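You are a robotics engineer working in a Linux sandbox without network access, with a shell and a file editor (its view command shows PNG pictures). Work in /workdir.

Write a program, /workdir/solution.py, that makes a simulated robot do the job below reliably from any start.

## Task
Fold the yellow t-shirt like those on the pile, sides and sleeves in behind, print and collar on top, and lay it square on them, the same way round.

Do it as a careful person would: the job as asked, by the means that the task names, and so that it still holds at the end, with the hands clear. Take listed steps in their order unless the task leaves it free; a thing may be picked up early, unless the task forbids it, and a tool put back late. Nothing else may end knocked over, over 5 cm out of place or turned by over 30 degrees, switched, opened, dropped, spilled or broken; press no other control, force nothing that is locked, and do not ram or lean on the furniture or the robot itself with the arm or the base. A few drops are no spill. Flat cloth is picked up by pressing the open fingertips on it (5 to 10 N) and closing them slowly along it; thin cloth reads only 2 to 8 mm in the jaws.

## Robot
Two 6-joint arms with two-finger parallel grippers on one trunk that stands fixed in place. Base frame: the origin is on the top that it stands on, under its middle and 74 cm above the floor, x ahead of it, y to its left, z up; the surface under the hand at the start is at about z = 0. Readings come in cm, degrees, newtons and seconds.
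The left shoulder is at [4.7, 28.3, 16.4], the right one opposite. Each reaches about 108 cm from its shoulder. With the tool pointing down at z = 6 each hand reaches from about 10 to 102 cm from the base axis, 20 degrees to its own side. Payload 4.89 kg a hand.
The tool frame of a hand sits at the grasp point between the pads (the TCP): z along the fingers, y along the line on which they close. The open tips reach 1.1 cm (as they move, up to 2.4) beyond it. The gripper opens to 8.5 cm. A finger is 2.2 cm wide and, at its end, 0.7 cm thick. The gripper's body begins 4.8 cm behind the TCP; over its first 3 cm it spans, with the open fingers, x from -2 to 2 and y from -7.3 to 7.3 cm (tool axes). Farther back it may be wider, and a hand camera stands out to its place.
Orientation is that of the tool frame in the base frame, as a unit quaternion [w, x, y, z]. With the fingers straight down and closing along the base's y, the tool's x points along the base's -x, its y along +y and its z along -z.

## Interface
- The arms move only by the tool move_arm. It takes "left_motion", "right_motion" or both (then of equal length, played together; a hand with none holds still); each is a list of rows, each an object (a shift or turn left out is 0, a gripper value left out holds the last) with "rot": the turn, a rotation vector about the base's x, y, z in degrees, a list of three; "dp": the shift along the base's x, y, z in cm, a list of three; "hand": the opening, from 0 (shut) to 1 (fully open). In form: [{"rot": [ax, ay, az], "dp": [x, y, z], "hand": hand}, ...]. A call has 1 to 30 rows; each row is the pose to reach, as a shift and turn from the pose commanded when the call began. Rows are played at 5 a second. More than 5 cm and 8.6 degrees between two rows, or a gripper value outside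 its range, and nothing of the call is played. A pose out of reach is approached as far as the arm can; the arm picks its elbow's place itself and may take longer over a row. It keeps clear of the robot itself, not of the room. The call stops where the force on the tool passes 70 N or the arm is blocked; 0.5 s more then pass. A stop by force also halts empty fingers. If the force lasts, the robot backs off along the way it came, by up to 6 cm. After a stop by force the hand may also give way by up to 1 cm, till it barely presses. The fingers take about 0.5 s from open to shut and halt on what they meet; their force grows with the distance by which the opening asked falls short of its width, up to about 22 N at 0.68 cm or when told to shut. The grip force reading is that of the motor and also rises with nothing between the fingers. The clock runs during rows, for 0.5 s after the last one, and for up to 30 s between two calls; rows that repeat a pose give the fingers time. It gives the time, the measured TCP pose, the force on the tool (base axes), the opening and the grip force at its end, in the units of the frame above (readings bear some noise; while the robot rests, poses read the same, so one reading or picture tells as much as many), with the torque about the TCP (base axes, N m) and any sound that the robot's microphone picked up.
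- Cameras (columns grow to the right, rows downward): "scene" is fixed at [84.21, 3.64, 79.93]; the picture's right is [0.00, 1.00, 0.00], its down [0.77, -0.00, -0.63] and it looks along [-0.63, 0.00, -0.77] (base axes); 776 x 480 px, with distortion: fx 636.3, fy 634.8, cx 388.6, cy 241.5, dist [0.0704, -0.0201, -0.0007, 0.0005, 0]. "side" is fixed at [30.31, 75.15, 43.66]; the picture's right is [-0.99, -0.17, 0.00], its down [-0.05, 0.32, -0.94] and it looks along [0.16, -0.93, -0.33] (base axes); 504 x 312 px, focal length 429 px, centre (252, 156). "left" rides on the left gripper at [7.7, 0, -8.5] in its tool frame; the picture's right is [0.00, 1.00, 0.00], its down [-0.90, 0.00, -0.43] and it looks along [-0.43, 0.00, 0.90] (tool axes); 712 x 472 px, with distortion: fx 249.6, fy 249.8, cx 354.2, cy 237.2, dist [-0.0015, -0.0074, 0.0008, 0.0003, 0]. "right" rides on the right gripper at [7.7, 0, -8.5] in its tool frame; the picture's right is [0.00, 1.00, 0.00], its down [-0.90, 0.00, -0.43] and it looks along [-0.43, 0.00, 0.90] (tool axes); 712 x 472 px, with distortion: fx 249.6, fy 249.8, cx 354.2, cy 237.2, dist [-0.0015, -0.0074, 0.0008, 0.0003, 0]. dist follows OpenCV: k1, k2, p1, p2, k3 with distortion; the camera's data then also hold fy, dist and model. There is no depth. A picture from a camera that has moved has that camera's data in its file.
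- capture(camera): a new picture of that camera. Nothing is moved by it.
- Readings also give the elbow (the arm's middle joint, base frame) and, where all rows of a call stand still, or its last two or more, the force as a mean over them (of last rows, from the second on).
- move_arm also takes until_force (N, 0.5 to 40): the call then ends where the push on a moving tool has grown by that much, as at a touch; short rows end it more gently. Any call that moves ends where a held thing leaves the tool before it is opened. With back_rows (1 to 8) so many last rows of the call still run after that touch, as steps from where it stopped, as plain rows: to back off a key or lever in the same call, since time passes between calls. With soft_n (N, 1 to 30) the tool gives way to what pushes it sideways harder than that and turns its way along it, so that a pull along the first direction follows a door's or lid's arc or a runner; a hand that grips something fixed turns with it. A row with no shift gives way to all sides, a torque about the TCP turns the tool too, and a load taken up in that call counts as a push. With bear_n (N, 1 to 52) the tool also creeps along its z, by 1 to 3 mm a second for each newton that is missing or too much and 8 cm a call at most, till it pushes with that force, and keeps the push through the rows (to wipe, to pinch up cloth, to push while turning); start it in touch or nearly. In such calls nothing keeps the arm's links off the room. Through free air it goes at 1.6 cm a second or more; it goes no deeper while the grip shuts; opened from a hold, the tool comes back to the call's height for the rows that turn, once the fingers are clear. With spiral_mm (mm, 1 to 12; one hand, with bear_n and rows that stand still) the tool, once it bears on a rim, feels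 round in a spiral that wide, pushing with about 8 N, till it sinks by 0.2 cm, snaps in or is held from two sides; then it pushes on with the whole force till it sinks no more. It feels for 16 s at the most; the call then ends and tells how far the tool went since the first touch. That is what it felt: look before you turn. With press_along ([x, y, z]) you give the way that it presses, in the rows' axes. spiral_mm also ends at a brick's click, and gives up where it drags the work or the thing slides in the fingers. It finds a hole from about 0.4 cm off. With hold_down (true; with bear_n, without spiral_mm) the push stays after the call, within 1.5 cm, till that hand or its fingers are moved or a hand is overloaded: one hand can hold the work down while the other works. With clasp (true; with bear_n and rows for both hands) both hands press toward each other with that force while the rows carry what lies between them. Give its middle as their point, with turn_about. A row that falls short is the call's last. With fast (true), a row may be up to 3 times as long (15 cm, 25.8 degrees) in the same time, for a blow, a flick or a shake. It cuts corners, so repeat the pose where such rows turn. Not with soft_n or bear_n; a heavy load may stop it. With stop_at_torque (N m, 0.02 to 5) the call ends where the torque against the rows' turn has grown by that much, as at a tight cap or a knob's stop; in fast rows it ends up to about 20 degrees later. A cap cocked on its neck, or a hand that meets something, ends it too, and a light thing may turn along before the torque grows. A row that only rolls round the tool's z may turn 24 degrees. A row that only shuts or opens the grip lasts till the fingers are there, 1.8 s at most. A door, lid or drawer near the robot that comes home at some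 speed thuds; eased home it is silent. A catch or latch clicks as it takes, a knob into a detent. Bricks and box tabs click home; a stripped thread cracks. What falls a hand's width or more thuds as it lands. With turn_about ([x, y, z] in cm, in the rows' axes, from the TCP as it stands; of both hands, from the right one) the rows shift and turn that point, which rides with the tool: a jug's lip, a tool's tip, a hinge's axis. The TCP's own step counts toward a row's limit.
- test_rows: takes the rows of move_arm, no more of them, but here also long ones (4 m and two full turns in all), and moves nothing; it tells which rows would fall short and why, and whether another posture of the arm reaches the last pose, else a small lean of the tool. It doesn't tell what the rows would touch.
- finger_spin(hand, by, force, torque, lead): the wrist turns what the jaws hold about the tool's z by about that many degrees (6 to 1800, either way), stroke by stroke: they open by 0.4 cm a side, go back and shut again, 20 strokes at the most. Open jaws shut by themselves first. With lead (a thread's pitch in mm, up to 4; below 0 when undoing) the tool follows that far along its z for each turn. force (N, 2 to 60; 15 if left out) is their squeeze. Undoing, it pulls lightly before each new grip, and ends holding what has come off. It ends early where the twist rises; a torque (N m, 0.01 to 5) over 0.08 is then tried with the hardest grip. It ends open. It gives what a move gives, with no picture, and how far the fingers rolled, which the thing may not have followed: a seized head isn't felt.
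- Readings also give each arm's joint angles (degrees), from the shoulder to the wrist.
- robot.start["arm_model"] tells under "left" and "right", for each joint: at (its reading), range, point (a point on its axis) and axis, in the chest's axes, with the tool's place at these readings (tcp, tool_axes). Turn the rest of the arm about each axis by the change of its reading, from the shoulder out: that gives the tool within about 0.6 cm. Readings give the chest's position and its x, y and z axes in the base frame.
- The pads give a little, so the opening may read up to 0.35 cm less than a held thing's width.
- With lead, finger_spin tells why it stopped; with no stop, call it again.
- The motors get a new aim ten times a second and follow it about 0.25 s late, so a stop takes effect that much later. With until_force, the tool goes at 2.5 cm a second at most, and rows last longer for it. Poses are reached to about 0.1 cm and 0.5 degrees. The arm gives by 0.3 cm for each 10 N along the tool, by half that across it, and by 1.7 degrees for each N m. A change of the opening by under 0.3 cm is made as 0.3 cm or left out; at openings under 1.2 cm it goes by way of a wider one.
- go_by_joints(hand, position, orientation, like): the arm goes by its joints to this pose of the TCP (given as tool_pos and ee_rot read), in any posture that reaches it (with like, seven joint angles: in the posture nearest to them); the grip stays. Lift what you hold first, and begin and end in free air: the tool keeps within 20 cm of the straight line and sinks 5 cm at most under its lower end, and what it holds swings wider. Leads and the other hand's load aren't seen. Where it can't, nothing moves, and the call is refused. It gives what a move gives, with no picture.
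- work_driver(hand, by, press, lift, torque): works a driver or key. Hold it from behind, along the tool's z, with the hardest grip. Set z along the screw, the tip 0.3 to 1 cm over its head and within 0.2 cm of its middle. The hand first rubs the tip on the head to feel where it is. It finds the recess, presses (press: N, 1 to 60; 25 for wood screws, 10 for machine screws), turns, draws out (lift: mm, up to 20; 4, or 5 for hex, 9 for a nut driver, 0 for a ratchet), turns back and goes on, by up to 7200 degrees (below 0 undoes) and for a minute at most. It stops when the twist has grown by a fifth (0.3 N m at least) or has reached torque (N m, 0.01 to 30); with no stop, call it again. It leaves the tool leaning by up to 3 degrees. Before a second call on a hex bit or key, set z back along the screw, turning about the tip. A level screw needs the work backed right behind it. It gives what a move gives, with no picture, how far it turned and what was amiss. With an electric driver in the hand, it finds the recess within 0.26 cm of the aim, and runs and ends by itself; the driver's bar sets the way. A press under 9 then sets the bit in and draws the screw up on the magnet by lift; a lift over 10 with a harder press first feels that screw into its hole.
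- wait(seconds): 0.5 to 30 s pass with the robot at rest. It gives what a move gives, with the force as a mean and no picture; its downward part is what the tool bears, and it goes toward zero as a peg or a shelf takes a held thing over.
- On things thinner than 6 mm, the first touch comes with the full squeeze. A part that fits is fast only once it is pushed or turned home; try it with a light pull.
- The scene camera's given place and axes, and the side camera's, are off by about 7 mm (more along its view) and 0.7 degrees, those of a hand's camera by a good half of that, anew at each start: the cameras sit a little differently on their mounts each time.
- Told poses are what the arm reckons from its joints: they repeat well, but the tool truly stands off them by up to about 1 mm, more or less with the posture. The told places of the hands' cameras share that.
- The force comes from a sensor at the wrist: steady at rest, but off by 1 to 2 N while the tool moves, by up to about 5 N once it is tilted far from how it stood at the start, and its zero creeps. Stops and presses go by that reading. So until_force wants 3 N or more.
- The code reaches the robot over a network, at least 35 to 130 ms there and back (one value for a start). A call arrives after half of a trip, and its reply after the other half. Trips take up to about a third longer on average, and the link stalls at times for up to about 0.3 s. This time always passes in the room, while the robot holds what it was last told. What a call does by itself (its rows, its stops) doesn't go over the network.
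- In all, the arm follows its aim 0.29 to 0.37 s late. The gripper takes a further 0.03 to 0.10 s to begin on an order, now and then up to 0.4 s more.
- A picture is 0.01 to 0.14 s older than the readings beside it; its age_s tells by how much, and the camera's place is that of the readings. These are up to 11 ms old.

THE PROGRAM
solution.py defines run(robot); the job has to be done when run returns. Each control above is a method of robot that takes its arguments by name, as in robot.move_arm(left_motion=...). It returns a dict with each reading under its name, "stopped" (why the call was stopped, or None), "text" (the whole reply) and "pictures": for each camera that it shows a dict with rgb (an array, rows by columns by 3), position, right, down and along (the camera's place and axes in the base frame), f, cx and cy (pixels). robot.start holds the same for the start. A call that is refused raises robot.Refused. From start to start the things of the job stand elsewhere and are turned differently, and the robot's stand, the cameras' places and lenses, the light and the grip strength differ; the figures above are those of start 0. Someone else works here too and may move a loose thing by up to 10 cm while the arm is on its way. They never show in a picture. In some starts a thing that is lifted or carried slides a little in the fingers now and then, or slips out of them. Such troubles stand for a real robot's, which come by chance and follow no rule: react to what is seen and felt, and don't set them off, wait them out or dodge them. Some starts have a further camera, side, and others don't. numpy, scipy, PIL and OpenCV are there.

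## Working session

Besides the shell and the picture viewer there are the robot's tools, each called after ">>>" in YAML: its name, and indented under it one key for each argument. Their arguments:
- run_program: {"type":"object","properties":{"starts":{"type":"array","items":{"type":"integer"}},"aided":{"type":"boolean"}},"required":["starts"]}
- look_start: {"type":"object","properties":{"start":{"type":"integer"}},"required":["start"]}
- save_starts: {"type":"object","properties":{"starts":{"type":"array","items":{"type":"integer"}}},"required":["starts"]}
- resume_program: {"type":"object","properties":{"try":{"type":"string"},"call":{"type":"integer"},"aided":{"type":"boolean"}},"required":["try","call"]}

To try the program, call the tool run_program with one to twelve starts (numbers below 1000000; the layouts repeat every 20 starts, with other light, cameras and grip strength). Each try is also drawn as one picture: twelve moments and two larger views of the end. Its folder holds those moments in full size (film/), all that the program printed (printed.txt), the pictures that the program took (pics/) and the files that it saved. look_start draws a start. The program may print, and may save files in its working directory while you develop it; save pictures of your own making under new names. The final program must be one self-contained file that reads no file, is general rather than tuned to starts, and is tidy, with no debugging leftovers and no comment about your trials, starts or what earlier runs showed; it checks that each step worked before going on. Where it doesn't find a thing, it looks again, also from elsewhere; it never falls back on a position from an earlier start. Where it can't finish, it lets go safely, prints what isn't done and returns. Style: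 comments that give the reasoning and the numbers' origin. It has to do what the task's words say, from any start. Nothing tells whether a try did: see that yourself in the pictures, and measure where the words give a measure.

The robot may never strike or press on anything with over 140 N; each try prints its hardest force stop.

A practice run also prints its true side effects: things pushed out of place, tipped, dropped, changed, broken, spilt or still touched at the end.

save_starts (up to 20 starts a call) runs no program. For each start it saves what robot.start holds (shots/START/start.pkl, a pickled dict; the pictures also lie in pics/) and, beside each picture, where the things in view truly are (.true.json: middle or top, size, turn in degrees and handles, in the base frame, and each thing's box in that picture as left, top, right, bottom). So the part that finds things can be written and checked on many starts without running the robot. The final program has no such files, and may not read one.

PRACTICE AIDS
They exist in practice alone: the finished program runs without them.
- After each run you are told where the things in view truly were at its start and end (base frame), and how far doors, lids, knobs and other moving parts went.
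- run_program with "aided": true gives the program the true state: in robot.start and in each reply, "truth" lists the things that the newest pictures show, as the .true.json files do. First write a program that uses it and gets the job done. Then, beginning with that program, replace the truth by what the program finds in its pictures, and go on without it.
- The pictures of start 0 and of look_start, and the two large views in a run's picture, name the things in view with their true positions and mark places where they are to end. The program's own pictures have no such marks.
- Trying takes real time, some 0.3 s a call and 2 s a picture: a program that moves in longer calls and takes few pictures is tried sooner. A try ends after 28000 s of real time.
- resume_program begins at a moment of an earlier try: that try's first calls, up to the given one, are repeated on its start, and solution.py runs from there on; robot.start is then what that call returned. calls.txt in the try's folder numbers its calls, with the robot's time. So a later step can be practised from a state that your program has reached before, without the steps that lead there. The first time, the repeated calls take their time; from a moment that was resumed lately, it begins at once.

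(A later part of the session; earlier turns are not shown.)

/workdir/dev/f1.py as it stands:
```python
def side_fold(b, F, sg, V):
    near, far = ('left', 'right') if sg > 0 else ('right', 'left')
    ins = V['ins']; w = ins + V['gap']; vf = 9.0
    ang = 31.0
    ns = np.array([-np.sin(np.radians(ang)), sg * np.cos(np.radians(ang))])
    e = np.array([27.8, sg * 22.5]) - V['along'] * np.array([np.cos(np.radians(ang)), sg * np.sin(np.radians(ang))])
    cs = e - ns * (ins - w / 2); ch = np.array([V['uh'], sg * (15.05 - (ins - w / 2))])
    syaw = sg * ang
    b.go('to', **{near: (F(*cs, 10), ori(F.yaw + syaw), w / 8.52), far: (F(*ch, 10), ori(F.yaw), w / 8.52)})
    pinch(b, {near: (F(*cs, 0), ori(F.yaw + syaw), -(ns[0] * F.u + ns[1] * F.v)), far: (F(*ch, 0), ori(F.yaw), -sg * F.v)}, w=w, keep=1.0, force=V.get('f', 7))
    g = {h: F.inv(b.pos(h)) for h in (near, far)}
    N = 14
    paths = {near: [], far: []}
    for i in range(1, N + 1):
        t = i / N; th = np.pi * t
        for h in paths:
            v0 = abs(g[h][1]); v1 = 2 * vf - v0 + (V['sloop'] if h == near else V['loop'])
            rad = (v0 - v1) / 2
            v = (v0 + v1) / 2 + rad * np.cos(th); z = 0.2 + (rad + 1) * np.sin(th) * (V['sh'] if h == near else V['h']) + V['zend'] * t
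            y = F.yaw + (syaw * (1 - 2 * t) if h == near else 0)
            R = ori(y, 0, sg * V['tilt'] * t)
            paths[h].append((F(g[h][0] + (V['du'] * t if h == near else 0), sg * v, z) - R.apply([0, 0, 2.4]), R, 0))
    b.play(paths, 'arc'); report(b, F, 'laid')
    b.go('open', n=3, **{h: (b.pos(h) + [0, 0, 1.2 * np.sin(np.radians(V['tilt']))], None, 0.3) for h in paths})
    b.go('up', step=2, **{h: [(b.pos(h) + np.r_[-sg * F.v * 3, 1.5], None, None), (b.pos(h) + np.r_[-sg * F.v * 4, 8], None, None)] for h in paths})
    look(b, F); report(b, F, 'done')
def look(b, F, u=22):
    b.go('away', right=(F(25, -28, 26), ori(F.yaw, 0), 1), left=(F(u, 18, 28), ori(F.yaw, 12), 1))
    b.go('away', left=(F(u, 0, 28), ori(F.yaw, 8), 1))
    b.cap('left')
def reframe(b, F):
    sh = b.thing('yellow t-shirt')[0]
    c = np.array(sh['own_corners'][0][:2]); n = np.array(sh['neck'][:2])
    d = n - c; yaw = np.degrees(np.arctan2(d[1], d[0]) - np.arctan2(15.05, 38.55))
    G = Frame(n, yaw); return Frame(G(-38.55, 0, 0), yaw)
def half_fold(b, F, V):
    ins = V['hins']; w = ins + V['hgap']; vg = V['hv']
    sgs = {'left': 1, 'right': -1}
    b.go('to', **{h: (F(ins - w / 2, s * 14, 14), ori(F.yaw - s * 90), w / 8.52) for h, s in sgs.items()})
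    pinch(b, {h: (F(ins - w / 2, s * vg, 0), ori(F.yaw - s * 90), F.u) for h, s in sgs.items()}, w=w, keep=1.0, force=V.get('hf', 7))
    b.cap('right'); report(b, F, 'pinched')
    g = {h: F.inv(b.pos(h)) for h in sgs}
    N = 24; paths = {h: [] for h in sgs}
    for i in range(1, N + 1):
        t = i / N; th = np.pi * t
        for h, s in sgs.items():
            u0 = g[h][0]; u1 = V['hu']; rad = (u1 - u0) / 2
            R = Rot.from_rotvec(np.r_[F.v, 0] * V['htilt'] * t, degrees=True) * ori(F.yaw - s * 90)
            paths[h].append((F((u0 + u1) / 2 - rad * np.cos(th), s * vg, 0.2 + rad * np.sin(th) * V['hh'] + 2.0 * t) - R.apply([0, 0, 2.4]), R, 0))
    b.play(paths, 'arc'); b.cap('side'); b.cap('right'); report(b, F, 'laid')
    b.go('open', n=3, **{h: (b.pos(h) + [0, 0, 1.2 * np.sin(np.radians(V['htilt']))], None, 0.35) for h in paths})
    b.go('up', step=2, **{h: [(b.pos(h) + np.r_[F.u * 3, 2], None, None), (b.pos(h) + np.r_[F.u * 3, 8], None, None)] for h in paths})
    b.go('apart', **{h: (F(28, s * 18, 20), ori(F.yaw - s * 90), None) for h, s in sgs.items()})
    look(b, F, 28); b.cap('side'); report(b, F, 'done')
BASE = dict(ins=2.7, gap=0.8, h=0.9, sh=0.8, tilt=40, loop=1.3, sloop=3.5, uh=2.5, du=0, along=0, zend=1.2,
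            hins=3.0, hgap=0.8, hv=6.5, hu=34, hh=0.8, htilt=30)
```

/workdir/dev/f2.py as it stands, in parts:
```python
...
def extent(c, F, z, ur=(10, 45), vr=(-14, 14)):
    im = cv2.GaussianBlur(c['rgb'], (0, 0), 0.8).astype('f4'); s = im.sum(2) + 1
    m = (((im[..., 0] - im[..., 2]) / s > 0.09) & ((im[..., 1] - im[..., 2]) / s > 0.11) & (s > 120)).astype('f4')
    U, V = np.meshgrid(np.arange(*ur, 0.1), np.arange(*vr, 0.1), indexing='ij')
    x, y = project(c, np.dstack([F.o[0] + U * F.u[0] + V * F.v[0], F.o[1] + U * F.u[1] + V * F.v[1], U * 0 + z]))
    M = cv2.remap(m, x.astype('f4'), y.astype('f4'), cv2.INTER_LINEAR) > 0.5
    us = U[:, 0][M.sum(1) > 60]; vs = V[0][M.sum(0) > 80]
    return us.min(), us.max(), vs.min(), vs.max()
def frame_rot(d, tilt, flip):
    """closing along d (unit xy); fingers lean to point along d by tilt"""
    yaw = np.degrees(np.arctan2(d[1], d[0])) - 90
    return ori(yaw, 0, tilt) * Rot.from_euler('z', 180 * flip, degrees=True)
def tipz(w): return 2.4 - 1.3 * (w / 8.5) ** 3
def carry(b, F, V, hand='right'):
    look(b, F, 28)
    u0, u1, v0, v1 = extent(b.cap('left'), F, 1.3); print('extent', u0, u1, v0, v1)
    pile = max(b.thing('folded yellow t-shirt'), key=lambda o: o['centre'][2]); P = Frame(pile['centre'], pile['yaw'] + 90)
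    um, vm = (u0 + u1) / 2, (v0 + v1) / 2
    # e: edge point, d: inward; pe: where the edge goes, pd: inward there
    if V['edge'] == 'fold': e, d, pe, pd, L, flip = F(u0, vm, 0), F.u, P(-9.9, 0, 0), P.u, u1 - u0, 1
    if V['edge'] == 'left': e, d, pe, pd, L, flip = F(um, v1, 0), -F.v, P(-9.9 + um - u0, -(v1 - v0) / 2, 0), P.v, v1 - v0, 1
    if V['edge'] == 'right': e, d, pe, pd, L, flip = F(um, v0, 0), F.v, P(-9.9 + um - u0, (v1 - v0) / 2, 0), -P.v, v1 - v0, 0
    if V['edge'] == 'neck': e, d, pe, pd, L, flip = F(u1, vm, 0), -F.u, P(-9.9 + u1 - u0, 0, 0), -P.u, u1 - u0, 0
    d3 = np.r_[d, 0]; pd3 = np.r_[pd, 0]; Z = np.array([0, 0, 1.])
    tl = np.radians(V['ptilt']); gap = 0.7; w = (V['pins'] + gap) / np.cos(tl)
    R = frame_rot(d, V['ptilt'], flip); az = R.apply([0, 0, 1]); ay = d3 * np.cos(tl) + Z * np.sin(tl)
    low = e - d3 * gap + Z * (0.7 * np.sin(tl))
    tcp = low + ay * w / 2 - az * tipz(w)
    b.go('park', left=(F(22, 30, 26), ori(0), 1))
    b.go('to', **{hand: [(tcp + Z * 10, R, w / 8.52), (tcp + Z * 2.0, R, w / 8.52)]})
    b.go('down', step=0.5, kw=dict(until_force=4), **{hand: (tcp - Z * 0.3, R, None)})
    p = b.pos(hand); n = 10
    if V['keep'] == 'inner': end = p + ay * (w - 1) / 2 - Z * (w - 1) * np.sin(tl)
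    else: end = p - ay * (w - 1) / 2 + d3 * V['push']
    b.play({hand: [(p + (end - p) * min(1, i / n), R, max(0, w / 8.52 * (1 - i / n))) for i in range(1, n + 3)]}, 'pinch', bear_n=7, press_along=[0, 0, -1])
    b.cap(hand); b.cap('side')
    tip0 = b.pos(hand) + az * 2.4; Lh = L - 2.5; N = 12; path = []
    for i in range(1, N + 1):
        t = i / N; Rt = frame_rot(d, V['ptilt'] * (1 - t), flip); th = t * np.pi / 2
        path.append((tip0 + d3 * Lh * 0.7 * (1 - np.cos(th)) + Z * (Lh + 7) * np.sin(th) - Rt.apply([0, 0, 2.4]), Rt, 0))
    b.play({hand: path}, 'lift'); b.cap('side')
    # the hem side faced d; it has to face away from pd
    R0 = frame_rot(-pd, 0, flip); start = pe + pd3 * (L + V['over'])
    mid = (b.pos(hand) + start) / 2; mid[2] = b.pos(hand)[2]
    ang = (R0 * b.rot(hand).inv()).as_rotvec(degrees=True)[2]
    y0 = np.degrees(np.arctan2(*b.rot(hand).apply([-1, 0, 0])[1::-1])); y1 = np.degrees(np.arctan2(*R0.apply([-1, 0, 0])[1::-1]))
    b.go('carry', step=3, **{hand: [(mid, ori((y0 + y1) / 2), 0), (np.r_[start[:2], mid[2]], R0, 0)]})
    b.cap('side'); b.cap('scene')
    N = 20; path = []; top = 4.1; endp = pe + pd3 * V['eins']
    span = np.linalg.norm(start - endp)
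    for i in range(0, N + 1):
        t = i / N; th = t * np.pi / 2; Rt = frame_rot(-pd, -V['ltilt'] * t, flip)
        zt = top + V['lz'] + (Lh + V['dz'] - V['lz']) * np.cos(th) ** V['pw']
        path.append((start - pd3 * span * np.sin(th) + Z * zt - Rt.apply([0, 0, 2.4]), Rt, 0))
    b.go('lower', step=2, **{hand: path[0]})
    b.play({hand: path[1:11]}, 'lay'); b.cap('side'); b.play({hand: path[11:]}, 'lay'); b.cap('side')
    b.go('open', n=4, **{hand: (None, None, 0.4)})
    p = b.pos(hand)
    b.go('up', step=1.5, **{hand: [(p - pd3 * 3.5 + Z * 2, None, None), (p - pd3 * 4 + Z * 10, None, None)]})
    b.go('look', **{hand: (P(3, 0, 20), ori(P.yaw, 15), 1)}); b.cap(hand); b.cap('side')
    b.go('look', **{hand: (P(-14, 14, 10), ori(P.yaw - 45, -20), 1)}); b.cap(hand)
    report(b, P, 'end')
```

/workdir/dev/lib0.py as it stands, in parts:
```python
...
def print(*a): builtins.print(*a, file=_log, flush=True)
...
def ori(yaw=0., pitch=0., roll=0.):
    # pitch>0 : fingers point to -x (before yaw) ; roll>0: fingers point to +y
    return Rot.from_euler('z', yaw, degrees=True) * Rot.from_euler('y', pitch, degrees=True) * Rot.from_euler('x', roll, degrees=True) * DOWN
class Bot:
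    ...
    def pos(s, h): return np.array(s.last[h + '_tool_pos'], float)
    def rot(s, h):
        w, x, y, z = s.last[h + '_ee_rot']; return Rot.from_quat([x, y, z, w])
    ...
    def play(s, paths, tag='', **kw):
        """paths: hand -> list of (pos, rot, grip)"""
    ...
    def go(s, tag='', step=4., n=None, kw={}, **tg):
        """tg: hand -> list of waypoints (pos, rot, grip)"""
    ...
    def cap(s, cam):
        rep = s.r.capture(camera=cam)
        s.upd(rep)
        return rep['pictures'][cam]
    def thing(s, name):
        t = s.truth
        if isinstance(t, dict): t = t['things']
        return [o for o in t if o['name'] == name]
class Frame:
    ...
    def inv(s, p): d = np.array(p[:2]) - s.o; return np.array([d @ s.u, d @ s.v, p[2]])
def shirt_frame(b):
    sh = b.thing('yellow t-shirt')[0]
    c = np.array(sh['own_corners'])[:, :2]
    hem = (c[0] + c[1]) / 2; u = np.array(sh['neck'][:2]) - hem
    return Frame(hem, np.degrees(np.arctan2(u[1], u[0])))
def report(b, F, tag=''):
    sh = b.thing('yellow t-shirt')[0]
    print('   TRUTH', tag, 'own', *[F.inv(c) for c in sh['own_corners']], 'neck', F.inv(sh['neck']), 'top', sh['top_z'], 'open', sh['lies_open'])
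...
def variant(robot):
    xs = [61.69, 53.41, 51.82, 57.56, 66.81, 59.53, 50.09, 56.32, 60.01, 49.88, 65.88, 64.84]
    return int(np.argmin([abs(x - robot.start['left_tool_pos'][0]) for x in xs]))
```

View /workdir/pics/m.png

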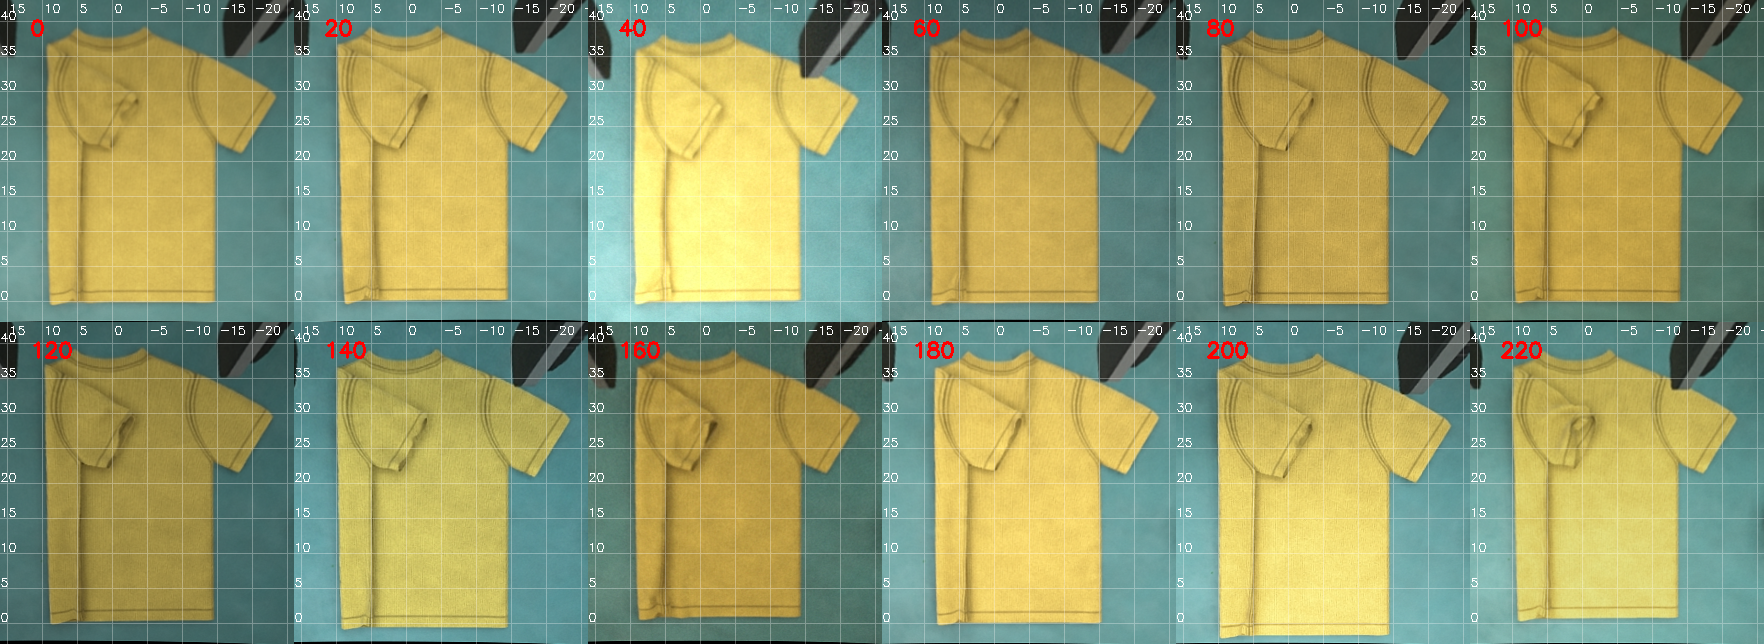

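```bash
cd /workdir; sed -i 's/^    look(b, F); report(b, F, .done.)$/    report(b, F, "done")/' dev/f1.py; python - <<'E'
s=open('/workdir/dev/f1.py').read()
s=s.replace("""    look(b, F, 28); b.cap('side'); report(b, F, 'done')""","""    report(b, F, 'done')""")
s=s.replace("""    b.cap('right'); report(b, F, 'pinched')\n""","")
s=s.replace("""b.play(paths, 'arc'); b.cap('side'); b.cap('right'); report(b, F, 'laid')""","""b.play(paths, 'arc')""")
open('/workdir/dev/f1.py','w').write(s)
s=open('/workdir/dev/f2.py').read()
open('/workdir/dev/f3.py','w').write(s[:s.index('def carry')]+'''
Z = np.array([0, 0, 1.])
def yaw_of(d): return np.degrees(np.arctan2(d[1], d[0]))
def erot(d, tilt, camdir):
    """closing along d, fingers lean toward d by tilt, camera on the camdir side"""
    R = frame_rot(d, tilt, 0)
    return R if R.apply([1, 0, 0])[:2] @ camdir > 0 else frame_rot(d, tilt, 1)
def edge_pinch(b, grips, V, z0=0.):
    tl = np.radians(V['ptilt']); gap = V['pgap']; w = min(8.4, (V['pins'] + gap) / np.cos(tl)); T = {}
    for h, (e, d, cam) in grips.items():
        d3 = np.r_[d, 0]; R = erot(d, V['ptilt'], cam); az = R.apply([0, 0, 1]); ay = d3 * np.cos(tl) + Z * np.sin(tl)
        low = e - d3 * gap + Z * (z0 + 0.7 * np.sin(tl))
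        T[h] = (low + ay * w / 2 - az * tipz(w), R, ay, d3)
    b.go('to', **{h: [(t[0] + Z * 8, t[1], w / 8.52), (t[0] + Z * 0.6, t[1], w / 8.52)] for h, t in T.items()})
    b.play({h: [(t[0] + Z * 0.1, t[1], None)] * 3 for h, t in T.items()}, 'bear', bear_n=V['pf'], press_along=[0, 0, -1])
    n = 10; paths = {}
    for h, (tcp, R, ay, d3) in T.items():
        p = b.pos(h); end = p + ay * (w - 1) / 2 - Z * (w - 1) * np.sin(tl) + d3 * V['push']
        paths[h] = [(p + (end - p) * min(1, i / n), R, max(0, w / 8.52 * (1 - i / n))) for i in range(1, n + 3)]
    b.play(paths, 'pinch', bear_n=V['pf'], press_along=[0, 0, -1])
def tip(b, h): return b.pos(h) + b.rot(h).apply([0, 0, 2.4])
def at(t, R, g=0): return (t - R.apply([0, 0, 2.4]), R, g)
def let_go(b, outs, V):
    """outs: hand -> outward unit xy"""
    b.go('open', n=4, **{h: (b.pos(h) + np.r_[o, 0] * V['oshift'] + Z * 0.6, None, 0.35) for h, o in outs.items()})
    b.go('off', step=1.5, **{h: [(b.pos(h) + np.r_[o, 0] * 3.5 + Z * 1.5, None, None), (b.pos(h) + np.r_[o, 0] * 5 + Z * 9, None, None)] for h, o in outs.items()})
def page_turn(b, B, L, W, G, top, V):
    """B: frame at the middle of the bundle's fold edge; G: the same for the goal"""
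    us = {'right': V['un'], 'left': V['uf']}; cams = {'right': -1, 'left': 1}
    b.go('turn', left=(B(22, 6, 16), ori(B.yaw + 90), 0.5), right=(B(0, -14, 16), ori(B.yaw), 0.5))
    edge_pinch(b, {h: (B(u, -W / 2, 0), B.v, cams[h] * B.u) for h, u in us.items()}, V)
    b.cap('right'); b.cap('left')
    g = {h: B.inv(tip(b, h)) for h in us}; Lh = W - V['pins'] + V['dl']; N = 12
    H = Lh + top + 2.5
    paths = {h: [at(B(g[h][0], g[h][1] + Lh * 0.6 * (1 - np.cos(t * np.pi / 2)), 0.3 + H * np.sin(t * np.pi / 2)), erot(B.v, V['ptilt'] * (1 - t), cams[h] * B.u)) for t in np.linspace(0, 1, N + 1)[1:]] for h in us}
    b.play(paths, 'lift'); b.cap('side'); b.cap('right')
    v0 = -W / 2 - V['over']
    b.go('carry', step=3, **{h: [at(G(g[h][0], v0, H), erot(G.v, -10, cams[h] * G.u)), at(G(g[h][0], v0, top + Lh + V['dz']), erot(G.v, -15, cams[h] * G.u))] for h in us})
    b.cap('side')
    N = 18; v1 = -W / 2 + Lh
    paths = {h: [at(G(g[h][0], v0 + (v1 - v0) * np.sin(t * np.pi / 2), top + V['lz'] + (Lh + V['dz'] - V['lz']) * np.cos(t * np.pi / 2)), erot(G.v, -15 - (V['ltilt'] - 15) * t, cams[h] * G.u)) for t in np.linspace(0, 1, N + 1)[1:]] for h in us}
    b.play(paths, 'lay'); b.cap('side'); b.cap('right')
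    let_go(b, {h: G.v for h in us}, V)
    b.go('apart', left=(G(22, 22, 22), ori(G.yaw + 90), 1), right=(G(-2, 0, 24), ori(G.yaw), 1))
def flat_carry(b, B, L, W, G, top, V):
    sg = {'left': 1, 'right': -1}
    b.go('turn', **{h: (B(L / 2, s * 16, 16), ori(B.yaw), 0.5) for h, s in sg.items()})
    edge_pinch(b, {h: (B(V['um'], s * W / 2, 0), -s * B.v, -B.u) for h, s in sg.items()}, V)
    b.cap('right'); b.cap('left')
    g = {h: B.inv(tip(b, h)) for h in sg}
    def pose(Fr, z, tilt): return {h: at(Fr(g[h][0], g[h][1] + s * V['spread'], z), erot(-s * Fr.v, tilt, -Fr.u)) for h, s in sg.items()}
    b.go('lift', step=2, **pose(B, top + V['ch'], V['ltilt'])); b.cap('side'); b.cap('right')
    N = 14; paths = {h: [] for h in sg}
    for t in np.linspace(0, 1, N + 1)[1:]:
        for h, p in pose(Frame(B.o + t * (G.o - B.o), B.yaw + t * (G.yaw - B.yaw)), top + V['ch'], V['ltilt']).items(): paths[h].append(p)
    b.play(paths, 'carry'); b.cap('side')
    b.go('lower', step=1, **pose(G, top + V['lz'], V['ltilt'])); b.cap('right')
    let_go(b, {h: s * G.v for h, s in sg.items()}, V)
    b.go('apart', left=(G(10, 30, 22), ori(G.yaw), 1), right=(G(10, -10, 24), ori(G.yaw), 1))
def measure(b, F, u, hand='left', z=1.3):
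    other = 'right' if hand == 'left' else 'left'; s = 1 if hand == 'left' else -1
    b.go('look', **{hand: (F(u, 0, 26), ori(F.yaw, 8), 1), other: (F(u - 5, -s * 26, 26), ori(F.yaw, 0), 1)})
    u0, u1, v0, v1 = extent(b.cap(hand), F, z, ur=(u - 16, u + 16)); print('extent', u0, u1, v0, v1)
    return Frame(F(u0, (v0 + v1) / 2, 0), F.yaw), u1 - u0, v1 - v0
def final_look(b, P):
    b.go('look', right=(P(4, 0, 22), ori(P.yaw, 12), 1), left=([35, 15, 25], ori(0), 1)); b.cap('right'); b.cap('side')
    b.go('look', right=(P(-2, 20, 7), ori(P.yaw - 90, -35), 1)); b.cap('right')
    report(b, P, 'end')
''')
E
cat > dev/e7.py <<'E'
def run(robot):
    b = Bot(robot); F = shirt_frame(b); t0 = time.time()
    V = dict(BASE, sloop=1.8, sh=0.5, loop=1.0, hu=33.5, ptilt=30, pins=4.5, pgap=0.7, pf=7, push=0, un=2.8, uf=15.6, dl=0, over=2, dz=-0.5, lz=1.2, ltilt=40, oshift=0.8, um=10, spread=0, ch=5)
    k = variant(robot)
    V.update([dict(ptilt=15, pins=3.5), dict(ptilt=15, pins=4.5), dict(ptilt=30, pins=3.5), dict(ptilt=30, pins=4.5), dict(ptilt=0, pins=4.0), dict(ptilt=40, pins=4.5)][k % 6])
    print(V, F.o, F.yaw)
    side_fold(b, F, 1, V)
    F = reframe(b, F); print('F', F.o, F.yaw)
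    side_fold(b, F, -1, V)
    F = shirt_frame(b); F = Frame(F(-0.3, 0, 0), F.yaw); print('F', F.o, F.yaw)
    b.go('apart', left=(F(5, 10, 20), ori(F.yaw - 30), 0.5), right=(F(25, -18, 20), ori(F.yaw + 30), 0.5))
    half_fold(b, F, V); print(time.time() - t0)
    B, L, W = measure(b, F, 28)
    pile = max(b.thing('folded yellow t-shirt'), key=lambda o: o['centre'][2]); P = Frame(pile['centre'], pile['yaw'] + 90)
    G = Frame(P(-9.9, 0, 0), P.yaw)
    if k < 6:
        page_turn(b, B, L, W, G, 4.1, V)
    else:
        page_turn(b, B, L, W, B, 0, V); report(b, B, 'turned')
        B, L, W = measure(b, B, 10, 'right')
        V['ptilt'] = max(V['ptilt'], 25)
        flat_carry(b, B, L, W, G, 4.1, V)
    final_look(b, P); print(time.time() - t0)
E
cat dev/lib0.py dev/f1.py dev/f3.py dev/e7.py > solution.py; python -m py_compile solution.py; grep -n "report(b, F, .done" dev/f1.py
```

```text
26:    report(b, F, "done")
53:    report(b, F, 'done')
```

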